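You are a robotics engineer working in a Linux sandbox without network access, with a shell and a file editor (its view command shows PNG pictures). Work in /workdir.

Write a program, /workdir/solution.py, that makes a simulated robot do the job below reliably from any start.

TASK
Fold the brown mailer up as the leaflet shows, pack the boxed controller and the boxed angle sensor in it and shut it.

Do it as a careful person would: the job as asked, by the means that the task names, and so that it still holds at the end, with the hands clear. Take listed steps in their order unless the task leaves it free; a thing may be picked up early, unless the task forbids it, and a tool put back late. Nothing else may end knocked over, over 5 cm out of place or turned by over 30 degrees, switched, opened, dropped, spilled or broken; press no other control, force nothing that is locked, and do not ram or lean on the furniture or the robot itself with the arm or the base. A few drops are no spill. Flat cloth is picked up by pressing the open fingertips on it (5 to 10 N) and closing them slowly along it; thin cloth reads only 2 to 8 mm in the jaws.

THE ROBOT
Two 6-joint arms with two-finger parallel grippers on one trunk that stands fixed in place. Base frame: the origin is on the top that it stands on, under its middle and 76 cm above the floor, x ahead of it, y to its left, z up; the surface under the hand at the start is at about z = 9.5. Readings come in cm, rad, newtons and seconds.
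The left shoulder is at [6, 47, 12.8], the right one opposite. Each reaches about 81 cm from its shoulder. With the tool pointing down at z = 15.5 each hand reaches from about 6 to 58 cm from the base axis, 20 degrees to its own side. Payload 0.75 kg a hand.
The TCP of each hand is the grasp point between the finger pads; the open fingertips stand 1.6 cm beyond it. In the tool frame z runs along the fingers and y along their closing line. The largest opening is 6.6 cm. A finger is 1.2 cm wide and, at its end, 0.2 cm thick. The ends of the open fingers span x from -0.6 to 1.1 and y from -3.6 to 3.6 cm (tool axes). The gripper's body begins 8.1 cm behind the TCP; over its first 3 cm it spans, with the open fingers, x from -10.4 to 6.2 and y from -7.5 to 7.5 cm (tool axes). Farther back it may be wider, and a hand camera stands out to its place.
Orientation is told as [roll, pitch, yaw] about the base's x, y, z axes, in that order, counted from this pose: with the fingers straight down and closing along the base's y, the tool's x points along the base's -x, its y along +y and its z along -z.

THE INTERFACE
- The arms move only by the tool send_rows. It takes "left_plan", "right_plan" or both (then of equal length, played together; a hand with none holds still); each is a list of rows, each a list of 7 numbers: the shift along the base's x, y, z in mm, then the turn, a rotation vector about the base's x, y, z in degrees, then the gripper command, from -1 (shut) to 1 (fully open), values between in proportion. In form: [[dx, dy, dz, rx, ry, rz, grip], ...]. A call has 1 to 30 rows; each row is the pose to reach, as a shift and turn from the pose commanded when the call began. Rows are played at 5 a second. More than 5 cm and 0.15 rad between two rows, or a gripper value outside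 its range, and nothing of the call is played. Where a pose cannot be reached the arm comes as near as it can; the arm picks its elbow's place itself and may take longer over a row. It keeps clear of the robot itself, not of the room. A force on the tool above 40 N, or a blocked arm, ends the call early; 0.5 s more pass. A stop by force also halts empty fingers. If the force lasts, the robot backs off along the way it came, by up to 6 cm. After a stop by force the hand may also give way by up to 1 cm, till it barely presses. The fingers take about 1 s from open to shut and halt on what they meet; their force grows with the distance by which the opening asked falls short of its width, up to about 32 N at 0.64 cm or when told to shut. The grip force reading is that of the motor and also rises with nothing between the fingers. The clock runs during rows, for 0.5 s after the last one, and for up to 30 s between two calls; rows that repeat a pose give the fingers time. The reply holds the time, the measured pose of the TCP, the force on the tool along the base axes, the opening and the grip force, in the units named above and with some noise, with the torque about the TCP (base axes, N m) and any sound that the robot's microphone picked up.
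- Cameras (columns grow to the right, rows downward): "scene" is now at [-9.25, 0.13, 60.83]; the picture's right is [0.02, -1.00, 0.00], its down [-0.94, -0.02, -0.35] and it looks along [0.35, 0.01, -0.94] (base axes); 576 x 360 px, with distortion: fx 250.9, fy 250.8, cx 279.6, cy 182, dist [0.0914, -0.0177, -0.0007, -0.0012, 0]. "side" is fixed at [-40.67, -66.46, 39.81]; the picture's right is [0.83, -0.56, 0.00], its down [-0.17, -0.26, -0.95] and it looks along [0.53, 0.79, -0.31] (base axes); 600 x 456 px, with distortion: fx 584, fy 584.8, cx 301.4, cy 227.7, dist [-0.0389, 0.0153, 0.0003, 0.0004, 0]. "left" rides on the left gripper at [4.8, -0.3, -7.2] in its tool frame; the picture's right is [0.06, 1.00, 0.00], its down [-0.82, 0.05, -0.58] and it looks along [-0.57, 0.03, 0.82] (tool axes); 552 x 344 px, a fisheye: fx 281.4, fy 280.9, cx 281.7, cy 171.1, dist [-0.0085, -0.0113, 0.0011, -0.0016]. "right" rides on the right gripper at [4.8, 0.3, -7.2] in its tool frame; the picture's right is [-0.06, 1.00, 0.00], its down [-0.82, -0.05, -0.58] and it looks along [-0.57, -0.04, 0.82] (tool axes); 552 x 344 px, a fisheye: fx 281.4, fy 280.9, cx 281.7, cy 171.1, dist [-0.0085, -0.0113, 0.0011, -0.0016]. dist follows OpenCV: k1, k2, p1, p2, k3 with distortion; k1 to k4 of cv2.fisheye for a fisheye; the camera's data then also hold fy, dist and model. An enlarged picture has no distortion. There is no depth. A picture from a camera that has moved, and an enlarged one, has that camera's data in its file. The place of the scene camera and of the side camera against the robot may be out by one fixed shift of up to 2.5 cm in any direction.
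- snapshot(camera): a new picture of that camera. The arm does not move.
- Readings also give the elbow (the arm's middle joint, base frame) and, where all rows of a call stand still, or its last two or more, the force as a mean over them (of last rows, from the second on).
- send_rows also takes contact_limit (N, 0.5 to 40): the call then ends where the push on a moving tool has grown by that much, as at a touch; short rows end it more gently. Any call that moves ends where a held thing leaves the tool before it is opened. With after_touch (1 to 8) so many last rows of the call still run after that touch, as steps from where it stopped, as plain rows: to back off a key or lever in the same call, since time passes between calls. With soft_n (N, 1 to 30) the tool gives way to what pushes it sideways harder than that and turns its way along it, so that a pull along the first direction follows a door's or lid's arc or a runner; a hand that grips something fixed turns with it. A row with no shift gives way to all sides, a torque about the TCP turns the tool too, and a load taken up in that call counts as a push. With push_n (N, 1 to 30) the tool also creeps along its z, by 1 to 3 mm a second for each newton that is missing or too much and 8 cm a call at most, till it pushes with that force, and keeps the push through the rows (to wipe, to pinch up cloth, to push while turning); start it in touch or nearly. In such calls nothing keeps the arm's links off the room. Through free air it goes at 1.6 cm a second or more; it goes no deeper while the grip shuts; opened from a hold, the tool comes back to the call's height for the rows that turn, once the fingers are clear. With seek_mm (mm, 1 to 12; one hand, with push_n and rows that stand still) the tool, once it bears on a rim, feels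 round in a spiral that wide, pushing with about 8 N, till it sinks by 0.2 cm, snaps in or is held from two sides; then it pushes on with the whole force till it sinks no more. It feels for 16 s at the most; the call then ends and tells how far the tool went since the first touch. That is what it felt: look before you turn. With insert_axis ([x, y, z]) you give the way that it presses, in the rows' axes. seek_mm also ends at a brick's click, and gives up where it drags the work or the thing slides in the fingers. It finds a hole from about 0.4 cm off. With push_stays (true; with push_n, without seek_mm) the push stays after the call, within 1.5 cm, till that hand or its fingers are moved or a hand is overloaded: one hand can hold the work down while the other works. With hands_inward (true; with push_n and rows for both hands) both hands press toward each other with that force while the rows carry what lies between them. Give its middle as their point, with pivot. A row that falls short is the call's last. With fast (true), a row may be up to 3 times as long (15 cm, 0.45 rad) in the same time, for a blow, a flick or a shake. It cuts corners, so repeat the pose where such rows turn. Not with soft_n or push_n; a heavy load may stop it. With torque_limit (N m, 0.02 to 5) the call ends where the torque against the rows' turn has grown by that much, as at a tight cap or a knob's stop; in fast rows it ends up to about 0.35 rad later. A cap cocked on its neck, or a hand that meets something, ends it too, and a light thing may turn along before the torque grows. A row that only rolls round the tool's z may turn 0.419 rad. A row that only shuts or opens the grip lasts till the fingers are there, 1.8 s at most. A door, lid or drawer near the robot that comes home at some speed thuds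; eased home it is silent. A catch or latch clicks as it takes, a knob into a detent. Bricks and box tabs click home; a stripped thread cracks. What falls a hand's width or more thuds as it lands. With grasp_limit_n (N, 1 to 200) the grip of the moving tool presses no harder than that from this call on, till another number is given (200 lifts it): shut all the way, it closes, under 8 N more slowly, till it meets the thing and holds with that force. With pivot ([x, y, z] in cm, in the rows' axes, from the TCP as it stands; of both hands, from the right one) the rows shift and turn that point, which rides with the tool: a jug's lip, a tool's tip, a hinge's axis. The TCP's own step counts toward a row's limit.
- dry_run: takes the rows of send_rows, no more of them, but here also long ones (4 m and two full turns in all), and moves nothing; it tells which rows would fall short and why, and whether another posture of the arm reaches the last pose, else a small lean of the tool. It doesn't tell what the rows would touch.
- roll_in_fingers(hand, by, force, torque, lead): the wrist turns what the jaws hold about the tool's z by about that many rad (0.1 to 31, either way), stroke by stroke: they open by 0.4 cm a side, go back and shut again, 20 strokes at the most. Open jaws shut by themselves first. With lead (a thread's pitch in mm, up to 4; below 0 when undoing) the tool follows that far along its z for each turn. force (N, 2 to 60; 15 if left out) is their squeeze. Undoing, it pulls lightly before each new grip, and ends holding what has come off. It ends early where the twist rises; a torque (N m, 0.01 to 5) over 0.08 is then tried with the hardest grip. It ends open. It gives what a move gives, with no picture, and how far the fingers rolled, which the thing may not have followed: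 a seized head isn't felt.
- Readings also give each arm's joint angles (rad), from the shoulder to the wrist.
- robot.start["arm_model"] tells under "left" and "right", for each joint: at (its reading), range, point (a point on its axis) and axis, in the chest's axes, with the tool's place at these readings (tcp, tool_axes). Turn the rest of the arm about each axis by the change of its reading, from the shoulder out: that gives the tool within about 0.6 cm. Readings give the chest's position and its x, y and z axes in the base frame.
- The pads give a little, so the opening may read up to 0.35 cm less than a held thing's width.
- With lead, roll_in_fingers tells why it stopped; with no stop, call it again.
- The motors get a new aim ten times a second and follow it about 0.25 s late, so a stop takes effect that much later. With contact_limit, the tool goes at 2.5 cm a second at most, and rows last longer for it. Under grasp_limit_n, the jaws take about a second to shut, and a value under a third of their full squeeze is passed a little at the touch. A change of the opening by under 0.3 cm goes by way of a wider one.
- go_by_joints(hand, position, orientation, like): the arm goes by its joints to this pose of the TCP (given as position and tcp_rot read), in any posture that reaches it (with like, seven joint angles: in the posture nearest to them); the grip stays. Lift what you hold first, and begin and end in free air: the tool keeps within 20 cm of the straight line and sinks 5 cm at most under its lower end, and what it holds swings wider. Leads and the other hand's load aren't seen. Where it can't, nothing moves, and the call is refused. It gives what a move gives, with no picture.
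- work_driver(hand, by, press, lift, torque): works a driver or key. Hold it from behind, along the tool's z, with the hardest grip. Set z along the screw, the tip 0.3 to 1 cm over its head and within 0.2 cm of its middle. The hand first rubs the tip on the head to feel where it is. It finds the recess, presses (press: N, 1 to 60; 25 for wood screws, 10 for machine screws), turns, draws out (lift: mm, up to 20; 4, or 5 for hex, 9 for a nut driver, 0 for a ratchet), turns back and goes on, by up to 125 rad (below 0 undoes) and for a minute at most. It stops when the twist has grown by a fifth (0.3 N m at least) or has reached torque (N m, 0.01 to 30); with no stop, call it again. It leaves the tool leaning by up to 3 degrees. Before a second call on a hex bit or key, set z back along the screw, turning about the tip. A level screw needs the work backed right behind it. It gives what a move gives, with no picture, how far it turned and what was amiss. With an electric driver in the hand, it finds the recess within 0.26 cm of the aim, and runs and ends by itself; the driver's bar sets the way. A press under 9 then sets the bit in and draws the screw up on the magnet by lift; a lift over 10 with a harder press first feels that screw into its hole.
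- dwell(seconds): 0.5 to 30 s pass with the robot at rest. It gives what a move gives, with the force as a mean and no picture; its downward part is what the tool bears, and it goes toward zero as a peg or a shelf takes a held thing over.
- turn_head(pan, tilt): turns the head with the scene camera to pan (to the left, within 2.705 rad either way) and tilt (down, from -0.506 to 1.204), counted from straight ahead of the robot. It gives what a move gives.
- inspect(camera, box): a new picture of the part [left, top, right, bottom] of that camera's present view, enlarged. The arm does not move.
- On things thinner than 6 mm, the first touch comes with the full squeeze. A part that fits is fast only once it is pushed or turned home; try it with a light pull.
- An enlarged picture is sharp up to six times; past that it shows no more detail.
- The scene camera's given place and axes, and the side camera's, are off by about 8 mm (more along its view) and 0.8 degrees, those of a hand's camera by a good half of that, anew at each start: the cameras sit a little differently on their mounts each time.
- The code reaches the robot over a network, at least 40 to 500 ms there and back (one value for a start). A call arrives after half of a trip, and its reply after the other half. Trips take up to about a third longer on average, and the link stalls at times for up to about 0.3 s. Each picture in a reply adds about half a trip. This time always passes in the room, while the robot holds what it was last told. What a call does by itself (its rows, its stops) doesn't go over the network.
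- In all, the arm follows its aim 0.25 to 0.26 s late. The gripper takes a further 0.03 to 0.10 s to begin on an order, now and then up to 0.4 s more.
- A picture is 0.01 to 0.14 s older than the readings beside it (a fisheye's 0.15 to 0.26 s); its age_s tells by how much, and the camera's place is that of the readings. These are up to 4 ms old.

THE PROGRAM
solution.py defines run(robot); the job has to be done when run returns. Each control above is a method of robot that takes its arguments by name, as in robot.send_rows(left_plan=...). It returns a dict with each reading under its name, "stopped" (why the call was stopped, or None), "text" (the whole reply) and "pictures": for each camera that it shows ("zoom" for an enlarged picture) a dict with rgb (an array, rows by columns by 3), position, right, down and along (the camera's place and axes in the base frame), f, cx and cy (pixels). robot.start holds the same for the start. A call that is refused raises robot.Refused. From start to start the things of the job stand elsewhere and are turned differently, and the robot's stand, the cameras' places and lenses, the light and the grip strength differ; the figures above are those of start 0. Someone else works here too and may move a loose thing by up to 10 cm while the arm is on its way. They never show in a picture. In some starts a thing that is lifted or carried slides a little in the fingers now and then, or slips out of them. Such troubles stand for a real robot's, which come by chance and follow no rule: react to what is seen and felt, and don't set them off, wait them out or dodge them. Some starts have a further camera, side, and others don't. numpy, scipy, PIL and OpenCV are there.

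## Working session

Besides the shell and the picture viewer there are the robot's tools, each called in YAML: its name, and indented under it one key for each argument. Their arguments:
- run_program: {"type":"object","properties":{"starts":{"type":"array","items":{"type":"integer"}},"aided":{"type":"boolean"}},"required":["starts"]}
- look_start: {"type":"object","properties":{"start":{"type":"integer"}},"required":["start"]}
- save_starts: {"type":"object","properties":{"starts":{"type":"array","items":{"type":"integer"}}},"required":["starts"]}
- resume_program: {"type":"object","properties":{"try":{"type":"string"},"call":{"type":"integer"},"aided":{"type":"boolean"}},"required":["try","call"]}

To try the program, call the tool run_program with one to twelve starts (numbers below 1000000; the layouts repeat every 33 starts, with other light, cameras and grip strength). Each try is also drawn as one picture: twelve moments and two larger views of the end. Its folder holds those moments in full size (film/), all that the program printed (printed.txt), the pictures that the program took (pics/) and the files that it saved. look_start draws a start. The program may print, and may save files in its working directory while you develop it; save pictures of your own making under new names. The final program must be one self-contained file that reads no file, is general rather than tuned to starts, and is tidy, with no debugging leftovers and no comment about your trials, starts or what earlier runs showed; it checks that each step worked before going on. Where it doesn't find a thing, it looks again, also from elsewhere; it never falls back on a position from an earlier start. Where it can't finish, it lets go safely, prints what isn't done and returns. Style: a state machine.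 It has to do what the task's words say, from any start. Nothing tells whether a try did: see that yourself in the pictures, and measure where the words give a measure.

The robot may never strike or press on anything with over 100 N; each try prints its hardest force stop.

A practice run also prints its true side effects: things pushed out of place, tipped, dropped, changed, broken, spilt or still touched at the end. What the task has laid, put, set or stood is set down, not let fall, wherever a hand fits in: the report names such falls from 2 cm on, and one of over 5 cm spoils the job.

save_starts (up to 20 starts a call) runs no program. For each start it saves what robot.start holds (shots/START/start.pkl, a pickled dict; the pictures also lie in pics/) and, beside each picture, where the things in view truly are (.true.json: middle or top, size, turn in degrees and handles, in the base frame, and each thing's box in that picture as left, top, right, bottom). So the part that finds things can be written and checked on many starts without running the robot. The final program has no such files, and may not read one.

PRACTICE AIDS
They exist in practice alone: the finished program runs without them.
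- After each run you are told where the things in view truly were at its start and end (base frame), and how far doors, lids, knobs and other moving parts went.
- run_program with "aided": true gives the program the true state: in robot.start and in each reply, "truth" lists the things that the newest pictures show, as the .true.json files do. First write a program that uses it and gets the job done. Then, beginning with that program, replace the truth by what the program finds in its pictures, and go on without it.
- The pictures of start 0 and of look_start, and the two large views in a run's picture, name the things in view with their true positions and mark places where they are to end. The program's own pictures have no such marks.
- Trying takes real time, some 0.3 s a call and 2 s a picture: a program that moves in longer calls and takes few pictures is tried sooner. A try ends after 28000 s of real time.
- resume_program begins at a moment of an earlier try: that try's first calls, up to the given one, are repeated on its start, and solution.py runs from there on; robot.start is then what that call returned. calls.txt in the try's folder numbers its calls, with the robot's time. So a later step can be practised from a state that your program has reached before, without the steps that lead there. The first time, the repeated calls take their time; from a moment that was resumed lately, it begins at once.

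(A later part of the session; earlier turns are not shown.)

```bash
cd /workdir && wc -l src/*.py dev/*.py && cat src/a_geometry.py src/c_arms.py
```

```text
   142 src/a_geometry.py
   262 src/b_vision.py
   241 src/c_arms.py
   114 src/d_eyes.py
   463 src/e_job.py
   107 src/g_shut.py
     5 src/z_run.py
   115 dev/L.py
     8 dev/build.py
    21 dev/cam.py
    63 dev/devtail.py
    22 dev/e.py
     6 dev/ed.py
    36 dev/fake.py
     8 dev/fr.py
    15 dev/geo.py
    24 dev/kin.py
    11 dev/lg.py
    93 dev/lib0.py
   101 dev/lib1.py
   129 dev/lib2.py
    22 dev/lk.py
    13 dev/mont.py
    22 dev/ortho.py
   260 dev/sim.py
    16 dev/top.py
     6 dev/tr.py
    20 dev/v.py
  2345 total
"""Folds a roll-end mailer, packs two boxed parts in it and shuts it.

Lengths are in cm and angles in degrees, except joint angles (rad). The mailer's own axes are u (across, to its
right), v (from the front wall to the lid) and w (up from its floor).
"""
import copy
import re

import cv2
import numpy as np
from scipy.optimize import least_squares
from scipy.spatial.transform import Rotation

# ---------------------------------------------------------------- vectors and turns


def vec(*values):
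    return np.array(values, float)


def unit(v):
    return v / np.maximum(np.linalg.norm(v, axis=-1, keepdims=True), 1e-9)


def sin(degrees):
    return np.sin(np.radians(degrees))


def cos(degrees):
    return np.cos(np.radians(degrees))


def wrap(degrees):
    return (degrees + 180) % 360 - 180


def heading(v):
    return float(np.degrees(np.arctan2(v[1], v[0])))


def level(degrees):
    return vec(cos(degrees), sin(degrees), 0)


def turn(rotation_vector):
    return cv2.Rodrigues(np.radians(np.asarray(rotation_vector, float)))[0]


def turn_vector(matrix):
    return np.degrees(Rotation.from_matrix(matrix).as_rotvec())


X, Y, Z = np.eye(3)

# ---------------------------------------------------------------- the mailer

CARD = 0.2
HALF_DEPTH = 4.85
WALL = 6.25
EAR_HINGE = 7.92
SIDE_HINGE = 8.2
LID_HINGE = 11.1
TUCK_HINGE = 20.55
TUCK = 5.6
WING_HINGE = 7.24
SIDES = {'left': -1, 'right': 1}


def make_panels():
    """name: (parent, a point on the hinge, the hinge's axis, the outline on the flat blank)."""
    def mirrored(half):
        return half + [(-u, v) for u, v in reversed(half)]

    panels = {
        'floor': (None, (0, 0), (1, 0), mirrored([(8.2, -4.85), (8.2, 4.85)])),
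        'front wall': ('floor', (0, -4.85), (-1, 0), mirrored([(7.92, -11.1), (7.92, -4.85)])),
        'back wall': ('floor', (0, 4.85), (1, 0), mirrored([(7.92, 4.85), (7.92, 11.1)])),
        'lid': ('back wall', (0, 11.1), (1, 0), mirrored([(7.24, 11.1), (7.24, 20.55)])),
        'tuck flap': ('lid', (0, 20.55), (1, 0),
                      mirrored([(6.75, 20.55), (6.75, 24.3), (6.4, 25.3), (5.6, 25.95), (4.7, 26.15)])),
    }
    ear = [(7.92, 5.15), (12.0, 5.15), (12.35, 5.5), (12.35, 9.45), (9.9, 10.75), (7.92, 10.9)]
    wing = [(7.24, 11.3), (8.3, 11.45), (9.4, 11.9), (10.6, 12.8), (11.6, 13.9), (12.55, 15.3), (12.55, 18.1),
            (7.24, 19.9)]
    for side, s in SIDES.items():
        for part, parent, hinge, outline in (
                ('front ear', 'front wall', 7.92, [(u, -v) for u, v in ear]),
                ('back ear', 'back wall', 7.92, ear),
                ('outer wall', 'floor', 8.2, [(8.2, -4.85), (8.8, -5), (14.45, -5), (14.45, 5), (8.8, 5), (8.2, 4.85)]),
                ('wall top', side + ' outer wall', 14.45, [(14.45, -4.63), (15.02, -4.63), (15.02, 4.63), (14.45, 4.63)]),
                ('inner wall', side + ' wall top', 15.02, [(15.02, -4.63), (21.05, -4.33), (21.05, 4.33), (15.02, 4.63)]),
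                ('lid wing', 'lid', 7.24, wing)):
            panels[f'{side} {part}'] = (parent, (s * hinge, 0), (0, -s), [(s * u, v) for u, v in outline])
    return panels


PANELS = make_panels()
NAMES = list(PANELS)


class Mailer:
    """Where the middle of the mailer's floor is, how the floor is turned and how far each crease is folded."""

    def __init__(self, origin, yaw):
        self.origin = vec(origin[0], origin[1], CARD / 2)
        self.axes = turn(yaw * Z)
        self.fold = dict.fromkeys(NAMES[1:], 0.0)

    @property
    def yaw(self):
        return heading(self.axes[:, 0])

    def at(self, u, v, w=0.0):
        return self.origin + self.axes @ vec(u, v, w)

    def along(self, u, v, w=0.0):
        return self.axes @ vec(u, v, w)

    def frames(self):
        """For each panel, the turn and the shift that take points of the flat blank to where they now are."""
        frames = {'floor': (self.axes, self.origin)}
        for name, (parent, pivot, axis, _) in PANELS.items():
            if parent:
                bend, pivot = turn(self.fold[name] * vec(*axis, 0)), vec(*pivot, 0)
                axes, origin = frames[parent]
                frames[name] = (axes @ bend, origin + axes @ (pivot - bend @ pivot))
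        return frames

    def on(self, name, u, v, w=0.0):
        axes, origin = self.frames()[name]
        return origin + axes @ vec(u, v, w)

    def folded(self, fold):
        other = copy.deepcopy(self)
        other.fold.update(fold)
        return other

    def placed(self, x, y, yaw, lift=0.0):
        other = Mailer((x, y), yaw).folded(self.fold)
        other.origin[2] += lift
        return other

# ---------------------------------------------------------------- the arms

HANDS = ('left', 'right')
SHOULDER = {'left': vec(6, 47, 12.8), 'right': vec(6, -47, 12.8)}
JOINT_LOW = vec(-3.0, -1.78, 0.07, -3.0, -1.78, -3.0)
JOINT_HIGH = vec(3.0, 1.19, 3.05, 3.0, 2.15, 3.0)
TOOL_ON_WRIST = np.array([[0, 0, 1.0], [0, 1, 0], [-1, 0, 0]])
TOOL_DOWN = np.diag([-1.0, 1, -1])
FINGERTIP = vec(0.4, 0, 1.62)
OPEN = 6.6


class Failed(Exception):
    """A step did not work."""


class Pose:
    """The point between the fingertips, the tool's axes and the opening of the jaws (below 0: squeezing)."""

    def __init__(self, tip, axes, opening):
        self.tip, self.axes, self.opening = tip, axes, opening

    @property
    def tcp(self):
        return self.tip - self.axes @ FINGERTIP

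    def shifted(self, shift):
        return Pose(self.tip + shift, self.axes, self.opening)

    def opened(self, opening):
        return Pose(self.tip, self.axes, opening)

    def back(self, distance):
        return self.shifted(-distance * self.axes[:, 2])

    def at_height(self, z):
        return self.shifted((z - self.tip[2]) * Z)

    def turned(self, rotation, about):
        return Pose(about + rotation @ (self.tip - about), rotation @ self.axes, self.opening)

    def toward(self, other, t):
        return Pose(self.tip + t * (other.tip - self.tip), turn(t * turn_vector(other.axes @ self.axes.T)) @ self.axes,
                    self.opening + t * (other.opening - self.opening))


def tool_axes(fingers, bulk):
    """The fingers point one way, and the bulky side of the hand, toward which its camera looks, about another."""
    fingers = unit(fingers)
    back = unit((bulk @ fingers) * fingers - bulk)
    return np.stack([back, np.cross(fingers, back), fingers], 1)


def slant(toward, tilt):
    """The direction that points down, tilted toward a heading."""
    return sin(tilt) * level(toward) - cos(tilt) * Z


def about(axis, radians):
    return cv2.Rodrigues(axis * radians)[0]


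def forward(hand, q):
    """The TCP and the tool's axes at these joint angles."""
    s = SIDES[hand]
    axes = about(Z, s * q[0]) @ about(Y, q[1])
    elbow = SHOULDER[hand] + axes @ vec(6, 0, 30)
    axes = axes @ about(Y, q[2] - np.pi / 2)
    wrist = elbow + 30 * axes[:, 0]
    axes = axes @ about(X, s * q[3]) @ about(Y, q[4]) @ about(X, s * q[5])
    return wrist + 20 * axes[:, 0], axes @ TOOL_ON_WRIST


def inverse(hand, tcp, axes, near=None):
    """Joint angles for a pose: the posture nearest to `near`, else the one with the wrist bent down."""
    s = SIDES[hand]
    span = tcp - 20 * axes[:, 2] - SHOULDER[hand]
    azimuth, distance, upper = np.arctan2(span[1], span[0]), np.linalg.norm(span), np.hypot(6, 30)
    if not 3 < distance < upper + 30:
        return None
    rise = np.arcsin(span[2] / distance) + np.arccos((upper ** 2 + distance ** 2 - 900) / (2 * upper * distance))
    shoulder = np.arctan2(30, 6) - rise
    elbow = np.pi - np.arccos((upper ** 2 + 900 - distance ** 2) / (60 * upper)) + np.arctan2(6, 30)
    rest = (about(Z, azimuth) @ about(Y, shoulder + elbow - np.pi / 2)).T @ axes @ TOOL_ON_WRIST.T
    twist, bend, roll = np.arctan2(rest[1, 0], -rest[2, 0]), np.arccos(np.clip(rest[0, 0], -1, 1)), np.arctan2(*rest[0, 1:])
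    q = vec(s * azimuth, shoulder, elbow, s * twist, bend, s * roll)
    flipped = (q * [1, 1, 1, 1, -1, 1] + np.pi * vec(1, 1, 1, 2, 1, 2)) % (2 * np.pi) - np.pi
    return flipped if near is not None and abs(flipped - near).sum() < abs(q - near).sum() else q


class Arm:
    """One arm: what it was told, where it truly is, and how to lead it so that sag and friction cancel."""

    def __init__(self, hand, reply):
        self.hand = hand
        self.zero = np.zeros(6)
        self.drift = np.zeros(6)
        self.read(reply)
        self.anchor(forward(hand, self.joints), OPEN)

    def read(self, reply):
        def get(name):
            return np.array(reply[f'{self.hand}_{name}'], float)

        rough = np.delete(get('joint angles'), 2)
        fine = inverse(self.hand, get('position'), Rotation.from_euler('xyz', get('tcp_rot')).as_matrix() @ TOOL_DOWN, rough)
        self.joints = rough if fine is None or abs(fine - rough).max() > 0.05 else fine
        self.width, self.force = float(get('grip_width')), get('ft_force')

    def pose_at(self, joints, opening):
        tcp, axes = forward(self.hand, joints + self.zero)
        return Pose(tcp + axes @ FINGERTIP, axes, opening)

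    @property
    def pose(self):
        return self.pose_at(self.joints, self.width)

    def calibrate(self, zero):
        self.zero = zero
        self.aim = self.pose_at(self.aim_joints, self.aim.opening)

    def joints_for(self, pose, near=None):
        """The joint readings at which the hand truly has this pose, or None where it is out of reach."""
        q = inverse(self.hand, pose.tcp, pose.axes, near)
        return None if q is None or (q - self.zero < JOINT_LOW).any() or (q - self.zero > JOINT_HIGH).any() else q - self.zero

    def slack(self, q):
        """How far each joint sags from its command, and how far friction lets it stay off that."""
        tcp, axes = forward(self.hand, q)
        radius = np.linalg.norm((tcp - 10 * axes[:, 2] - SHOULDER[self.hand])[:2])
        return vec(0, 0.5 * radius, 4.5, -1.5, 3, 0) / 1000, vec(3, 5 + 0.27 * radius, 8.5, 2.5, 4, 3) / 1000

    def anchor(self, command, opening):
        self.command, self.aim_joints = command, self.joints
        self.aim = self.pose_at(self.joints, opening)
        told = inverse(self.hand, *command, self.joints)
        sag, friction = self.slack(self.joints)
        self.way = np.zeros(6) if told is None else np.clip((sag + told - self.joints) / friction, -1, 1)

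    def lead(self, pose):
        """Takes a pose as the next aim and gives the TCP and axes to command for it."""
        q = self.joints_for(pose, self.aim_joints)
        if q is None or abs(q - self.aim_joints).max() > 1.2:
            raise Failed(f'the {self.hand} hand cannot reach {np.round(pose.tip, 1)}')
        self.way = np.clip(self.way + (q - self.aim_joints) / 0.002, -1, 1)
        self.aim, self.aim_joints = pose, q
        sag, friction = self.slack(q)
        self.command = forward(self.hand, q - sag - self.drift + friction * self.way)
        return self.command


class Hands:
    """Moves both arms along true poses."""

    def __init__(self, robot):
        self.robot = robot
        self.arms = {hand: Arm(hand, robot.start) for hand in HANDS}
        self.heard = ''
        self.holder = None

    def __getitem__(self, hand):
        return self.arms[hand]

    def take(self, reply):
        for arm in self.arms.values():
            arm.read(reply)
        self.heard += reply['text']

    def reset(self, hand):
        """Makes the commanded pose known again; the hand must be in free air."""
        arm = self.arms[hand]
        tcp, axes = forward(hand, arm.joints)
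        self.take(self.robot.go_by_joints(hand=hand, position=tcp.tolist(), like=np.insert(arm.joints, 2, 0).tolist(),
                                          orientation=Rotation.from_matrix(axes @ TOOL_DOWN).as_euler('xyz').tolist()))
        arm.anchor((tcp, axes), arm.aim.opening)

    def move(self, speed=2.5, hold=0, free=True, fast=False, **paths):
        """Leads each named hand through its pose or poses, at most `speed` cm a row; `free` if nothing is touched."""
        paths = {hand: path if isinstance(path, list) else [path] for hand, path in paths.items()}
        rows = {hand: [self.arms[hand].aim] for hand in paths}
        for i in range(max(map(len, paths.values()))):
            legs = {hand: (rows[hand][-1], path[min(i, len(path) - 1)]) for hand, path in paths.items()}
            count = max(max(np.linalg.norm(b.tip - a.tip) / speed, abs(b.opening - a.opening) / 1.5, 0.5,
                            np.linalg.norm(turn_vector(b.axes @ a.axes.T)) / (12 if fast else 5.5)) for a, b in legs.values())
            count = int(np.ceil(count - 1e-6))
            for hand, (a, b) in legs.items():
                rows[hand] += [a.toward(b, (k + 1) / count) for k in range(count)]
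        rows = {hand: poses[1:] + poses[-1:] * hold for hand, poses in rows.items()}
        for hand, poses in rows.items():
            trial = copy.deepcopy(self.arms[hand])
            for pose in poses:
                trial.lead(pose)
        first, count = 0, len(next(iter(rows.values())))
        aims = {hand: [arm.aim] * count for hand, arm in self.arms.items()}
        for _ in range(25):
            played = self.play({hand: poses[first:first + 30] for hand, poses in rows.items()}, free, fast)
            first += played
            if first >= count:
                return
            if played < 30:
                rows = {**aims, **rows}
        raise Failed('the move was stopped again and again')

    def play(self, rows, free, fast):
        """Sends one call's rows and tells how many were played; card slipping past idle fingers only interrupts them."""
        plans, before = {}, {hand: self.arms[hand].joints for hand in rows}
        for hand, poses in rows.items():
            arm = self.arms[hand]
            origin, start_axes = arm.command
            plans[hand + '_plan'] = [
                [*(10 * (tcp - origin)).tolist(), *turn_vector(axes @ start_axes.T).tolist(),
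                 float(np.clip(2 * pose.opening / OPEN - 1, -1, 1))] for pose in poses for tcp, axes in [arm.lead(pose)]]
        reply = self.robot.send_rows(**plans, fast=fast)
        self.take(reply)
        if not reply['stopped']:
            for hand in rows if free else ():
                arm = self.arms[hand]
                arm.drift += 0.35 * (arm.joints - arm.aim_joints) * (abs(arm.joints - before[hand]) > 0.004)
            return 30
        for hand, arm in self.arms.items():
            arm.anchor(forward(hand, arm.joints), arm.aim.opening)
        slipped = re.search(r'row (\d+) \((\w+) hand\): the held thing left', reply['stopped'])
        if not slipped or slipped[2] == self.holder:
            raise Failed(f'the move was stopped: {reply["stopped"]}')
        return int(slipped[1]) - 1

    def swing(self, hand, goal):
        """The poses along which a hand gets to a goal by turning each joint evenly."""
        arm = self.arms[hand]
        end = arm.joints_for(goal)
        if end is None:
            raise Failed(f'the {hand} hand cannot reach {np.round(goal.tip, 1)}')
        fine = [arm.pose_at(arm.aim_joints + t * (end - arm.aim_joints), goal.opening) for t in np.linspace(0, 1, 41)]
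        effort = np.cumsum([0] + [max(np.linalg.norm(b.tip - a.tip) / 4.6, np.linalg.norm(turn_vector(b.axes @ a.axes.T)) / 11)
                                  for a, b in zip(fine, fine[1:])])
        shares = np.interp(np.linspace(0, effort[-1], int(effort[-1]) + 2)[1:], effort, np.linspace(0, 1, 41))
        return [arm.pose_at(arm.aim_joints + t * (end - arm.aim_joints), goal.opening) for t in shares[:-1]] + [goal]

    def travel(self, **goals):
        self.move(speed=5, hold=1, fast=True, **{hand: self.swing(hand, goal) for hand, goal in goals.items()})
```

```bash
cd /workdir && cat src/e_job.py
```

```text
# ---------------------------------------------------------------- the job

HIGH = 24.0
SHUT = -0.7
PARKED = {'left': Pose(vec(19, 31, HIGH), tool_axes(-Z, -Y), OPEN), 'right': Pose(vec(14, -17, 22), tool_axes(-Z, X), OPEN)}
SURVEY = {'left': ((0, 0, -90), (-10, 35, 180), (-20, 35, 60), (0, 0, 0)), 'right': ((90, 10, 90), (100, 35, 0), (80, 35, 170))}


class Job:
    """The states of the job. Each is a method that does one step, checks it and gives the name of the next state."""

    def __init__(self, robot):
        self.robot = robot
        self.hands = Hands(robot)
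        self.eyes = Eyes(robot, self.hands)
        self.mailer = None
        self.edge = None
        self.hold = None
        self.side = None

    def look(self, **how):
        self.mailer = self.eyes.look(self.mailer, **how)
        return self.mailer

    def rise(self, hand):
        self.hands.move(speed=3.5, **{hand: self.above(hand, self.hands[hand].aim)})

    def above(self, hand, pose):
        """The pose lifted clear of the mailer, and straightened or drawn toward the shoulder if the arm needs that."""
        pose = pose.at_height(max(pose.tip[2], HIGH if hand == 'left' else 14))
        if hand == 'left':
            pose = pose.shifted(max(0, 17 - pose.tip[1], 17 - pose.back(12).tip[1]) * Y)
        for _ in range(40):
            joints = self.hands[hand].joints_for(pose)
            if np.linalg.norm(pose.back(21.6).tip - SHOULDER[hand]) > 58.5:
                pose = pose.shifted(0.5 * SIDES[hand] * -Y)
            elif joints is None or joints[4] > JOINT_HIGH[4] - 0.08:
                pose = pose.turned(turn(2 * unit(np.cross(Z, pose.axes[:, 2]))), pose.tip)
        return pose

    def within_reach(self, hand, pose):
        """The pose, leant about its tip toward the shoulder as far as the arm needs that."""
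        for _ in range(30):
            wrist = pose.back(21.6).tip - SHOULDER[hand]
            if np.linalg.norm(wrist) > 59.3:
                pose = pose.turned(turn(unit(np.cross(pose.axes[:, 2], wrist))), pose.tip)
        return pose

    def park(self, hand):
        self.approach(hand, PARKED[hand])

    def wake(self):
        for hand in HANDS:
            self.hands.reset(hand)
        self.hands.move(speed=3.5, **{hand: self.hands[hand].aim.shifted(-7 * X + Z) for hand in HANDS})
        self.hands.travel(**PARKED)
        self.hands.take(self.robot.turn_head(pan=0.15, tilt=1.2))
        return 'survey'

    def survey(self):
        """Finds the flat blank, and uses it as the target by which to calibrate the cameras and the arms."""
        eyes = self.eyes
        eyes.scene_fix = (np.zeros(3), np.zeros(3))
        wide = eyes.wide()
        blank = search(Mailer((9, 19), -90), wide, 15, 180)
        close = eyes.close(np.array([blank.at(u, v) for u, v in ((22, 6), (22, -6), (-22, 6), (-22, -6), (0, 28), (0, -13))]))
        placed, _, agree, share = eyes.place_camera(blank, close, blank.origin, [np.zeros(3)])
        if share < 0.7 or agree < 150:
            raise Failed('the flat blank is not to be found')
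        shots, shifts, middle = [], {hand: [] for hand in HANDS}, blank.at(0, 4) * [1, 1, 0]
        for hand in HANDS:
            for toward, tilt, bulk in SURVEY[hand]:
                self.hands.travel(**{hand: self.viewpoint(hand, middle, tool_axes(slant(toward, tilt), level(bulk)))})
                arm, given = self.hands[hand], eyes.snapshot(hand)
                shift = mount_shift(given, *forward(hand, arm.joints))
                shifts[hand] += [] if shift is None else [shift]
                pose = arm.pose
                guess = eyes.mounted(hand, given, arm.joints, arm.zero, eyes.mount[hand])
                seen, covariance, agree, share = eyes.place_camera(blank, guess, pose.tip, [a * pose.axes[:, 2] for a in (0, -6, 6)])
                if share > 0.7 and agree > 70:
                    weight = np.linalg.cholesky(np.linalg.inv(covariance + np.diag([0.06] * 3 + [0.25] * 3) ** 2)).T
                    shots.append((hand, arm.joints, given, seen, pose.tip, weight))
            self.park(hand)
        if min(sum(shot[0] == hand for shot in shots) for hand in HANDS) < 2:
            raise Failed('the hands did not get a good view of the blank')
        self.mailer = before = eyes.solve(blank, (close, placed), shots, shifts)
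        if np.linalg.norm(self.look().origin - before.origin) > 0.4:
            raise Failed('the blank was moved meanwhile')
        self.edge = table_edge(eyes.wide())
        return 'bring_to_edge'

    def viewpoint(self, hand, target, axes):
        """A pose within reach from which the hand's camera looks at the target, or as near to it as may be."""
        sight = axes @ unit(vec(-0.45, 0, 0.9))
        tip = target + 13 * sight / sight[2]
        tip[:2] = np.clip(tip[:2], (-8, 14), (22, 28)) if hand == 'left' else np.clip(tip[:2], (12, -5), (17, 14))
        pose = Pose(tip, axes, OPEN)
        while np.linalg.norm(pose.back(21.6).tip - SHOULDER[hand]) > 57:
            pose = pose.shifted(-Y)
        return pose

    # ---- holding the mailer

    def approach(self, hand, pose):
        """Goes over the mailer to a pose beside or above it."""
        self.rise(hand)
        route = self.hands.swing(hand, self.above(hand, pose))
        self.hands.move(speed=5, hold=1, fast=True, **{hand: [self.above(hand, step) for step in route]})

    def wall_pose(self, hand, mailer, name, along, bulk, lean=0, depth=3.0):
        """The pose that holds a standing wall from above, `along` its top from the middle."""
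        axes, _ = mailer.frames()[name]
        if name == 'front wall':
            tip, down, run = mailer.on(name, along, -HALF_DEPTH - WALL + depth), axes[:, 1], axes[:, 0]
        elif name == 'tuck flap':
            tip, down, run = mailer.on(name, along, TUCK_HINGE + TUCK - depth), -axes[:, 1], axes[:, 0]
        else:
            s = SIDES[name.split()[0]]
            tip, down, run = mailer.on(name, s * (SIDE_HINGE + WALL - depth), along, 0.28), -s * axes[:, 0], axes[:, 1]
        return Pose(tip, tool_axes(cos(lean) * down + sin(lean) * run, bulk * run), SHUT)

    def take_hold(self, hand, name, along, bulk, lean=0, depth=3.0):
        def pose():
            return self.wall_pose(hand, self.mailer, name, along, bulk, lean, depth)

        def over():
            return self.within_reach(hand, pose().back(5).opened(3.6))

        self.approach(hand, over())
        self.look()
        self.hands.move(**{hand: [over(), pose().opened(3.6)]})
        self.hands.move(hold=2, free=False, **{hand: pose()})
        self.note_hold(hand, name)

    def note_hold(self, hand, name):
        SHOW('hold', hand)
        if self.hands[hand].width < 0.07:
            raise Failed(f'the {hand} hand has not got the {name}')
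        axes, origin = self.mailer.frames()[name]
        pose = self.hands[hand].pose
        self.hands.holder = hand
        self.hold = (hand, name, Pose((pose.tip - origin) @ axes, axes.T @ pose.axes, SHUT))

    def holding(self, mailer):
        """Where the holding hand must be for the mailer to lie like this."""
        _, name, local = self.hold
        axes, origin = mailer.frames()[name]
        return Pose(origin + axes @ local.tip, axes @ local.axes, SHUT)

    def carry(self, path, speed=2.0):
        self.hands.move(speed=speed, free=False, **{self.hold[0]: [self.holding(mailer) for mailer in path]})
        self.mailer = path[-1]

    def slide(self, *stations, lift=0.15):
        """Slides the held mailer through stations (x, y, yaw, fold of the front wall), turning as the yaws count."""
        def lying(station, lift):
            return self.mailer.placed(*station[:3], lift).folded({'front wall': station[3]})

        first = stations[0][2]
        path, here = [], vec(*self.mailer.origin[:2], first + wrap(self.mailer.yaw - first), self.mailer.fold['front wall'])
        for station in stations:
            station = np.r_[station, here[len(station):]]
            count = int(abs(station - here)[2:].max() / 5) + 1
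            path += [lying(here + (station - here) * k / count, lift) for k in range(count + 1)]
            here = station
        self.carry(path + [lying(here, 0)])

    def let_go(self):
        hand = self.hold[0]
        arm = self.hands[hand]
        pose = arm.aim.shifted(max(0, arm.pose.tip[2] - arm.aim.tip[2]) * Z)
        self.hands.holder = self.hold = None
        clear = self.within_reach(hand, pose.opened(4.4).back(5.5))
        self.hands.move(free=False, **{hand: [pose, pose.opened(1.2), pose.opened(2), pose.opened(4.4), clear]})
        self.rise(hand)

    def pressing(self, hand, pose, depth):
        """The aim at which the soft arm presses straight down at this pose, giving by that much."""
        return pose.shifted(depth * (0.45 * unit((SHOULDER[hand] - pose.tip) * [1, 1, 0]) - Z))

    def press(self, hand, pose, depth):
        """Comes down on card that lies on the table until the arm gives by about that much."""
        arm = self.hands[hand]
        self.hands.move(**{hand: pose.shifted(1.2 * Z)})
        for _ in range(4):
            self.hands.move(speed=0.5, free=False, hold=1, **{hand: pose.shifted(-depth * Z)})
            SHOW('press', hand)
            if arm.pose.tip[2] - arm.aim.tip[2] > 0.55 * depth:
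                return
            pose = pose.shifted(-0.15 * Z)
        raise Failed(f'the {hand} hand felt nothing under it')

    # ---- front and back wall

    def front_grip(self):
        return -3.0 if self.mailer.yaw > -90 else 3.0

    def way_to_edge(self):
        return vec(self.edge, 20, CARD / 2) - self.mailer.at(self.front_grip(), -6.4)

    def bring_to_edge(self):
        """Drags the blank under a fingertip until its front wall juts over the table's edge."""
        way = self.way_to_edge()
        if abs(way[0]) < 1.2 * abs(sin(self.mailer.yaw)) and abs(way[1]) < 3:
            return 'fold_front'
        axes = tool_axes(-Z, -Y)
        self.approach('left', Pose(self.mailer.at(0, 3.5, 0.1), axes, SHUT))
        self.look()
        self.press('left', Pose(self.mailer.at(0, 3.5, 0.1), axes, SHUT), 0.25)
        way = self.way_to_edge()
        end = self.hands['left'].aim.shifted(way + 0.5 * unit(way))
        self.hands.move(speed=1.2, free=False, hold=1, left=end)
        SHOW('dragged', 'left')
        self.mailer = self.mailer.placed(*(self.mailer.origin + way)[:2], self.mailer.yaw)
        self.hands.move(free=False, left=end.shifted(-0.5 * unit(way) + 2 * Z))
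        self.rise('left')
        self.look()
        return 'bring_to_edge'

    def fold_front(self):
        """Takes the overhanging front wall, creases it well past upright and swings the lid end over the edge."""
        u = self.front_grip()

        def grip():
            return self.wall_pose('left', self.mailer.folded({'front wall': 45}), 'front wall', u, 1)

        def beside(v):
            return Pose(self.mailer.at(u, v, 0.2), grip().axes, OPEN)

        self.approach('left', beside(-10.8))
        self.look()
        if abs(self.way_to_edge()[0]) > 1.8:
            return 'bring_to_edge'
        self.hands.move(left=[beside(-10.8).shifted(6 * Z), beside(-10.8)])
        self.hands.move(speed=1, free=False, hold=3, left=[beside(-7.1), grip().opened(0.8), grip()])
        self.mailer = self.mailer.folded({'front wall': 45})
        self.note_hold('left', 'front wall')
        flat = self.mailer.placed(*self.mailer.origin[:2], self.mailer.yaw, 0.6)
        self.carry([flat.folded({'front wall': angle}) for angle in range(45, 91, 5)])
        self.look(loose={'front wall': 4}, held=True)
        self.note_hold('left', 'front wall')
        self.slide((3, 19.5, -90), (3, 19.5, -90, 141), (3, 19.5, -90, 100), (3, 19.5, 30), (min(9.5, self.edge + 22), 22.5, 90, 72))
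        self.let_go()
        self.look(loose={'front wall': 15})
        return 'fold_back'

    def fold_back(self):
        """The right hand pins a side flap; the left one swings the lid over and presses the back wall's crease in."""
        def pin():
            return Pose(self.mailer.at(-16.5, 1.5, 0.2), tool_axes(slant(145, 38), level(55)), SHUT)

        def behind(angle, v, tilt):
            ahead = self.mailer.yaw - 90
            tip = self.mailer.folded({'back wall': angle}).on('back wall', -3, v, -0.5)
            return Pose(tip, tool_axes(slant(ahead, tilt), level(ahead)), SHUT)

        def at_lid(angle):
            return behind(angle, 24, np.interp(angle, (70, 140), (45, 10)))

        def at_wall(angle):
            return behind(angle, 10.2, np.interp(angle, (95, 140), (55, 10)))

        first = self.mailer.fold['back wall'] - 11

        def outside():
            return behind(first, 28.5, 45) if first < 20 else at_lid(first - 8)

        self.approach('left', outside())
        self.approach('right', pin())
        self.look()
        self.press('right', pin(), 0.9)
        self.hands.move(speed=3.5, left=[outside().shifted(self.mailer.along(0, 1, 7)), outside()])
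        self.hands.move(speed=1.8, free=False, hold=1, left=[at_lid(angle) for angle in np.r_[first:146:5]])
        self.mailer = self.mailer.folded({'back wall': 136, 'lid': 9})
        self.look(loose={'back wall': 8, 'lid': 8, 'tuck flap': 6})
        self.hands.move(speed=1.2, free=False, left=[at_lid(144), behind(141, 19, 10), behind(140, 14, 10)]
                        + [at_wall(140)])
        self.hands.move(speed=0.3, free=False, left=[at_wall(angle) for angle in (148, 157)])
        SHOW('crease', 'left')
        depth = 0
        while self.hands['left'].pose.tip[2] > 2.4 and depth < 3 and self.hands['left'].force[2] < 32:
            depth += min(0.5, self.hands['left'].pose.tip[2] - 2.15)
            self.hands.move(speed=0.25, free=False, left=self.pressing('left', at_wall(157), depth))
            SHOW('crease', 'left')
        self.hands.move(speed=1.5, free=False, left=[at_wall(angle) for angle in np.r_[156:84:-8]] + [at_wall(84).back(4)])
        self.hands.move(free=False, right=pin().back(4))
        self.park('right')
        self.hands.move(speed=3.5, left=self.hands['left'].aim.shifted(self.mailer.along(0, 2.5, 0)))
        self.rise('left')
        self.mailer = self.mailer.folded({'back wall': 91, 'lid': 0, 'tuck flap': 0, 'left back ear': -27, 'right back ear': -27})
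        self.look(loose={'back wall': 10, 'front wall': 12, 'lid': 5, 'tuck flap': 4, 'left back ear': 12, 'right back ear': 12})
        return 'turn_to_left_side'

    # ---- the side walls

    def turn_to_left_side(self):
        self.take_hold('left', 'front wall', 3, -1)
        rest = self.mailer.fold['front wall']
        self.slide((8.5, 18, 40, 82), (8.8, 15.2, -14))
        self.let_go()
        self.mailer = self.mailer.folded({'front wall': rest})
        self.side = 'left'
        return 'hold_for_side'

    def hold_for_side(self):
        self.park('left')
        if self.side == 'left':
            self.take_hold('right', 'front wall', 6, 1, -8, 2.5)
            self.slide((9, 16.9, -12, 82))
        else:
            self.take_hold('right', 'left outer wall', -2, -1)
            self.slide((10.5, 10.6, 152))
        self.hands.move(speed=0.5, free=False, right=self.pressing('right', self.hands['right'].aim, 1.1))
        SHOW('bear', 'right')
        self.look(loose={'front wall': 5})
        return 'fold_ears'

    def ear_pose(self, wall, angle):
        """The shut hand with its fingertips on an ear's outer face; they climb, so that the ear does not dig in."""
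        s, k = SIDES[self.side], 1 if wall == 'back' else -1
        tip = self.mailer.at(s * (EAR_HINGE + 3.1 * cos(angle) + 0.4 * sin(angle)), k * (HALF_DEPTH - 3.1 * sin(angle) + 0.4 * cos(angle)),
                             np.interp(angle, (20, 120), (0.9, 1.7)))
        swing = np.interp(angle, (50, 130), (0, 22 if wall == 'back' else -10))
        fingers = slant(heading(self.mailer.along(-s * cos(swing), sin(swing))), 54)
        return Pose(tip, tool_axes(fingers, self.mailer.along(0, 0.2 * (wall == 'front'), 1)), SHUT)

    def fold_ears(self):
        away = self.mailer.along(SIDES[self.side] * 4.5, 0, 2.5)
        for wall in ('front', 'back'):
            name = f'{self.side} {wall} ear'
            rest = self.mailer.fold[name]
            start = self.ear_pose(wall, rest - 35)
            start = start.shifted(self.mailer.along(0, max(0, -rest / 40) * (1 if wall == 'back' else -1)))
            if wall == 'front':
                self.approach('left', start.shifted(away))
            self.hands.move(speed=3, left=[start.shifted(away), start])
            self.hands.move(speed=0.8, free=False, hold=1, left=[self.ear_pose(wall, angle) for angle in np.linspace(rest - 15, 168 if wall == 'back' else 163, 13)])
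            SHOW('ear', 'left')
            self.hands.move(speed=1.2, free=False, left=[self.ear_pose(wall, angle) for angle in np.r_[140:59:-20]]
                            + [self.ear_pose(wall, 60).shifted(away)])
            self.mailer = self.mailer.folded({name: 82})
            self.look(loose={name: 20, f'{wall} wall': 5}, hands=['left'])
        return 'raise_side'

    def across(self, inner, outer):
        """The pose with its two fingertips at these points (u, w) of the side in hand, leaning away from the lid."""
        s = SIDES[self.side]
        tilt = np.degrees(np.arctan2(inner[1] - outer[1], outer[0] - inner[0]))
        v, lean = (-1.0, 11) if self.side == 'left' else (0.4, np.interp(tilt, (28, 45), (27, 8)))
        inner, outer = self.mailer.at(s * inner[0], v, inner[1]), self.mailer.at(s * outer[0], v, outer[1])
        fingers = self.mailer.along(-s * sin(tilt) * cos(lean), sin(lean), -cos(tilt) * cos(lean))
        return Pose((inner + outer) / 2, tool_axes(fingers, self.mailer.along(0, s)), np.linalg.norm(inner - outer))

    def raise_side(self):
        """Lifts the mailer a little to get a finger under the side flap, and swings that flap upright."""
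        def scoop(u, w):
            return self.across((u - OPEN * cos(45), w + OPEN * sin(45)), (u, w))

        def arc(angle):
            return scoop(SIDE_HINGE + 11 * cos(angle) + 0.1 * sin(angle), 11 * sin(angle) - 0.1 * cos(angle))

        down = self.hands['right'].aim
        self.hands.move(speed=3.5, left=Pose(scoop(23, 10).tip, self.hands['left'].aim.axes, SHUT))
        self.hands.travel(left=scoop(23, 10))
        self.hands.move(speed=3.5, left=scoop(23, 0.9))
        tipped = down.turned(turn(self.mailer.along(0, -8)), self.mailer.at(-SIDE_HINGE, 0)).shifted(2.6 * Z)
        self.hands.move(speed=1, free=False, right=down.shifted(5 * Z) if self.side == 'left' else tipped)
        self.hands.move(speed=1.5, free=False, left=[scoop(19.3, 0.9), scoop(19.1, 2.2)])
        self.hands.move(speed=1, free=False, right=down)
        self.hands.move(speed=1.5, free=False, left=[arc(angle) for angle in np.r_[15:104:8]])
        SHOW('up')
        self.hands.move(speed=2, free=False, left=[arc(angle) for angle in np.r_[85:34:-10]] + [arc(35).back(5)])
        self.mailer = self.mailer.folded({f'{self.side} outer wall': 42})
        self.look(loose={f'{self.side} outer wall': 20, 'back wall': 6}, hands=['left'])
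        return 'straighten_back' if self.side == 'left' else 'roll_side'

    def straighten_back(self):
        """Nudges the lid forward by its wing, for a back wall that leans outward lifts its ear into the roll's way."""
        axes, v = self.hands['left'].aim.axes, 7.6

        def at(u, v, w):
            return Pose(self.mailer.at(u, v, w), axes, SHUT)

        if self.mailer.fold['back wall'] < 85:
            self.hands.move(speed=3, left=[at(-17, 0, 13), at(-16, 10.5, 13), at(-10.5, 10.5, 11)])
            for _ in range(5):
                self.hands.move(speed=0.8, free=False, left=[at(-10.5, v, 11), at(-10.5, 10.5, 11)])
                self.mailer = self.mailer.folded({'back wall': 85})
                angle = self.look(loose={'back wall': 6, 'left outer wall': 12}).fold['back wall']
                if angle > 85.5:
                    break
                v -= (87.5 - angle) / 3.3
            self.hands.move(speed=3, left=[at(-16, 10.5, 13), at(-19, 2, 13)])
        return 'roll_side'

    def roll_side(self):
        """One finger rolls the flap over the ears and leads its edge home, while the other backs the outer wall."""
        side, s = self.side, SIDES[self.side]

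        def finger(outer, top, inner, reach=18.4):
            fold = {f'{side} outer wall': outer, f'{side} wall top': top, f'{side} inner wall': inner}
            local = (self.mailer.folded(fold).on(f'{side} inner wall', s * reach, 0, -0.2) - self.mailer.origin) @ self.mailer.axes
            return vec(s * local[0], local[2])

        def push(outer, top, inner, tilt, opening):
            point = finger(outer, top, inner)
            return self.across(point, point + opening * vec(cos(tilt), -sin(tilt)))

        def straddle(inner, reach, height):
            return self.across(finger(90, 90, inner, reach), (SIDE_HINGE + 0.15, height))

        def pinch(u, w):
            return self.across((u, w), (SIDE_HINGE + 0.15, w + 0.08 * (SIDE_HINGE + 0.15 - u)))

        first = max(6, self.mailer.fold[f'{side} outer wall'] - 16)
        start = push(first, 0, 0, 45, 0.3)
        self.hands.move(left=[start.shifted(self.mailer.along(s * 5.5 * cos(first), 0, 4.5 * sin(first))), start])
        self.hands.move(speed=1, free=False, left=[push(angle, 0, 0, 45, 0.3) for angle in np.linspace(first, 82, 6)[1:]])
        if side == 'left':
            upright = turn((self.mailer.fold['front wall'] - 91) * self.mailer.along(1, 0))
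            self.hands.move(speed=0.5, free=False, right=self.hands['right'].aim.turned(upright, self.mailer.at(0, -HALF_DEPTH, -1.1)))
        path = [push(92, 5, 5, 45, 1.5), push(92, 30, 6, 45, 3), push(92, 55, 7, 42, 4.5), push(92, 80, 8, 36, 5.6)]
        self.hands.move(speed=1, free=False, left=path + [straddle(10, 18.4, 3.2)])
        if side == 'right':
            self.let_go()
            self.park('right')
        path = [straddle(25, 19, 3), straddle(40, 19.6, 2.4), straddle(55, 20, 1.7)]
        path += [pinch(*point) for point in ((5.2, 1.4), (5.8, 1.5), (6.3, 1.9), (6.8, 2.4), (7.3, 2.8))]
        squeezed = pinch(7.7, 2.8).opened(0.55)
        self.hands.heard = ''
        self.hands.move(speed=1, free=False, hold=2, left=path + [squeezed])
        SHOW('squeezed')
        self.hands.move(speed=0.5, free=False, hold=1, left=self.pressing('left', squeezed, 1.5))
        SHOW('dragged', 'left')
        self.mailer = self.mailer.folded({f'{side} {part}': 90 for part in ('outer wall', 'wall top', 'inner wall', 'front ear', 'back ear')})
        self.mailer = self.mailer.folded({'front wall': 87})
        return 'lock_side'

    def lock_side(self):
        """Presses on the wall's top until its tab clicks into the floor, and takes hold of that wall."""
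        arm = self.hands['left']
        held = arm.pose.opened(SHUT)
        top = held.at_height(CARD / 2 + WALL + 0.1).shifted(self.mailer.along(0, -0.6))
        over = top.shifted(1.5 * Z)
        self.hands.move(speed=1.5, free=False, left=[held.opened(0.55), held.opened(1.3), held.opened(3), over.opened(3)])
        self.hands.move(hold=2, left=over)
        for depth in (0.35, 0.6):
            self.hands.move(speed=0.5, free=False, hold=1, left=top.shifted(-depth * Z))
            SHOW('pressed', 'left')
        self.hands.move(free=False, left=[over, over.back(4)])
        if self.hold:
            self.let_go()
            self.park('right')
        self.rise('left')
        self.look(loose={'front wall': 10, 'back wall': 10})
        return 'turn_to_right_side' if self.side == 'left' else 'turn_to_pack'

    def turn_to_right_side(self):
        self.take_hold('left', 'left outer wall', -1, -1, 6)
        self.slide((9.5, 20.5, -10), (9, 21, 30), (11.5, 20, 70), (10.5, 15, 120), (10.8, 10.4, 153))
        self.let_go()
        self.side = 'right'
        return 'hold_for_side'
```

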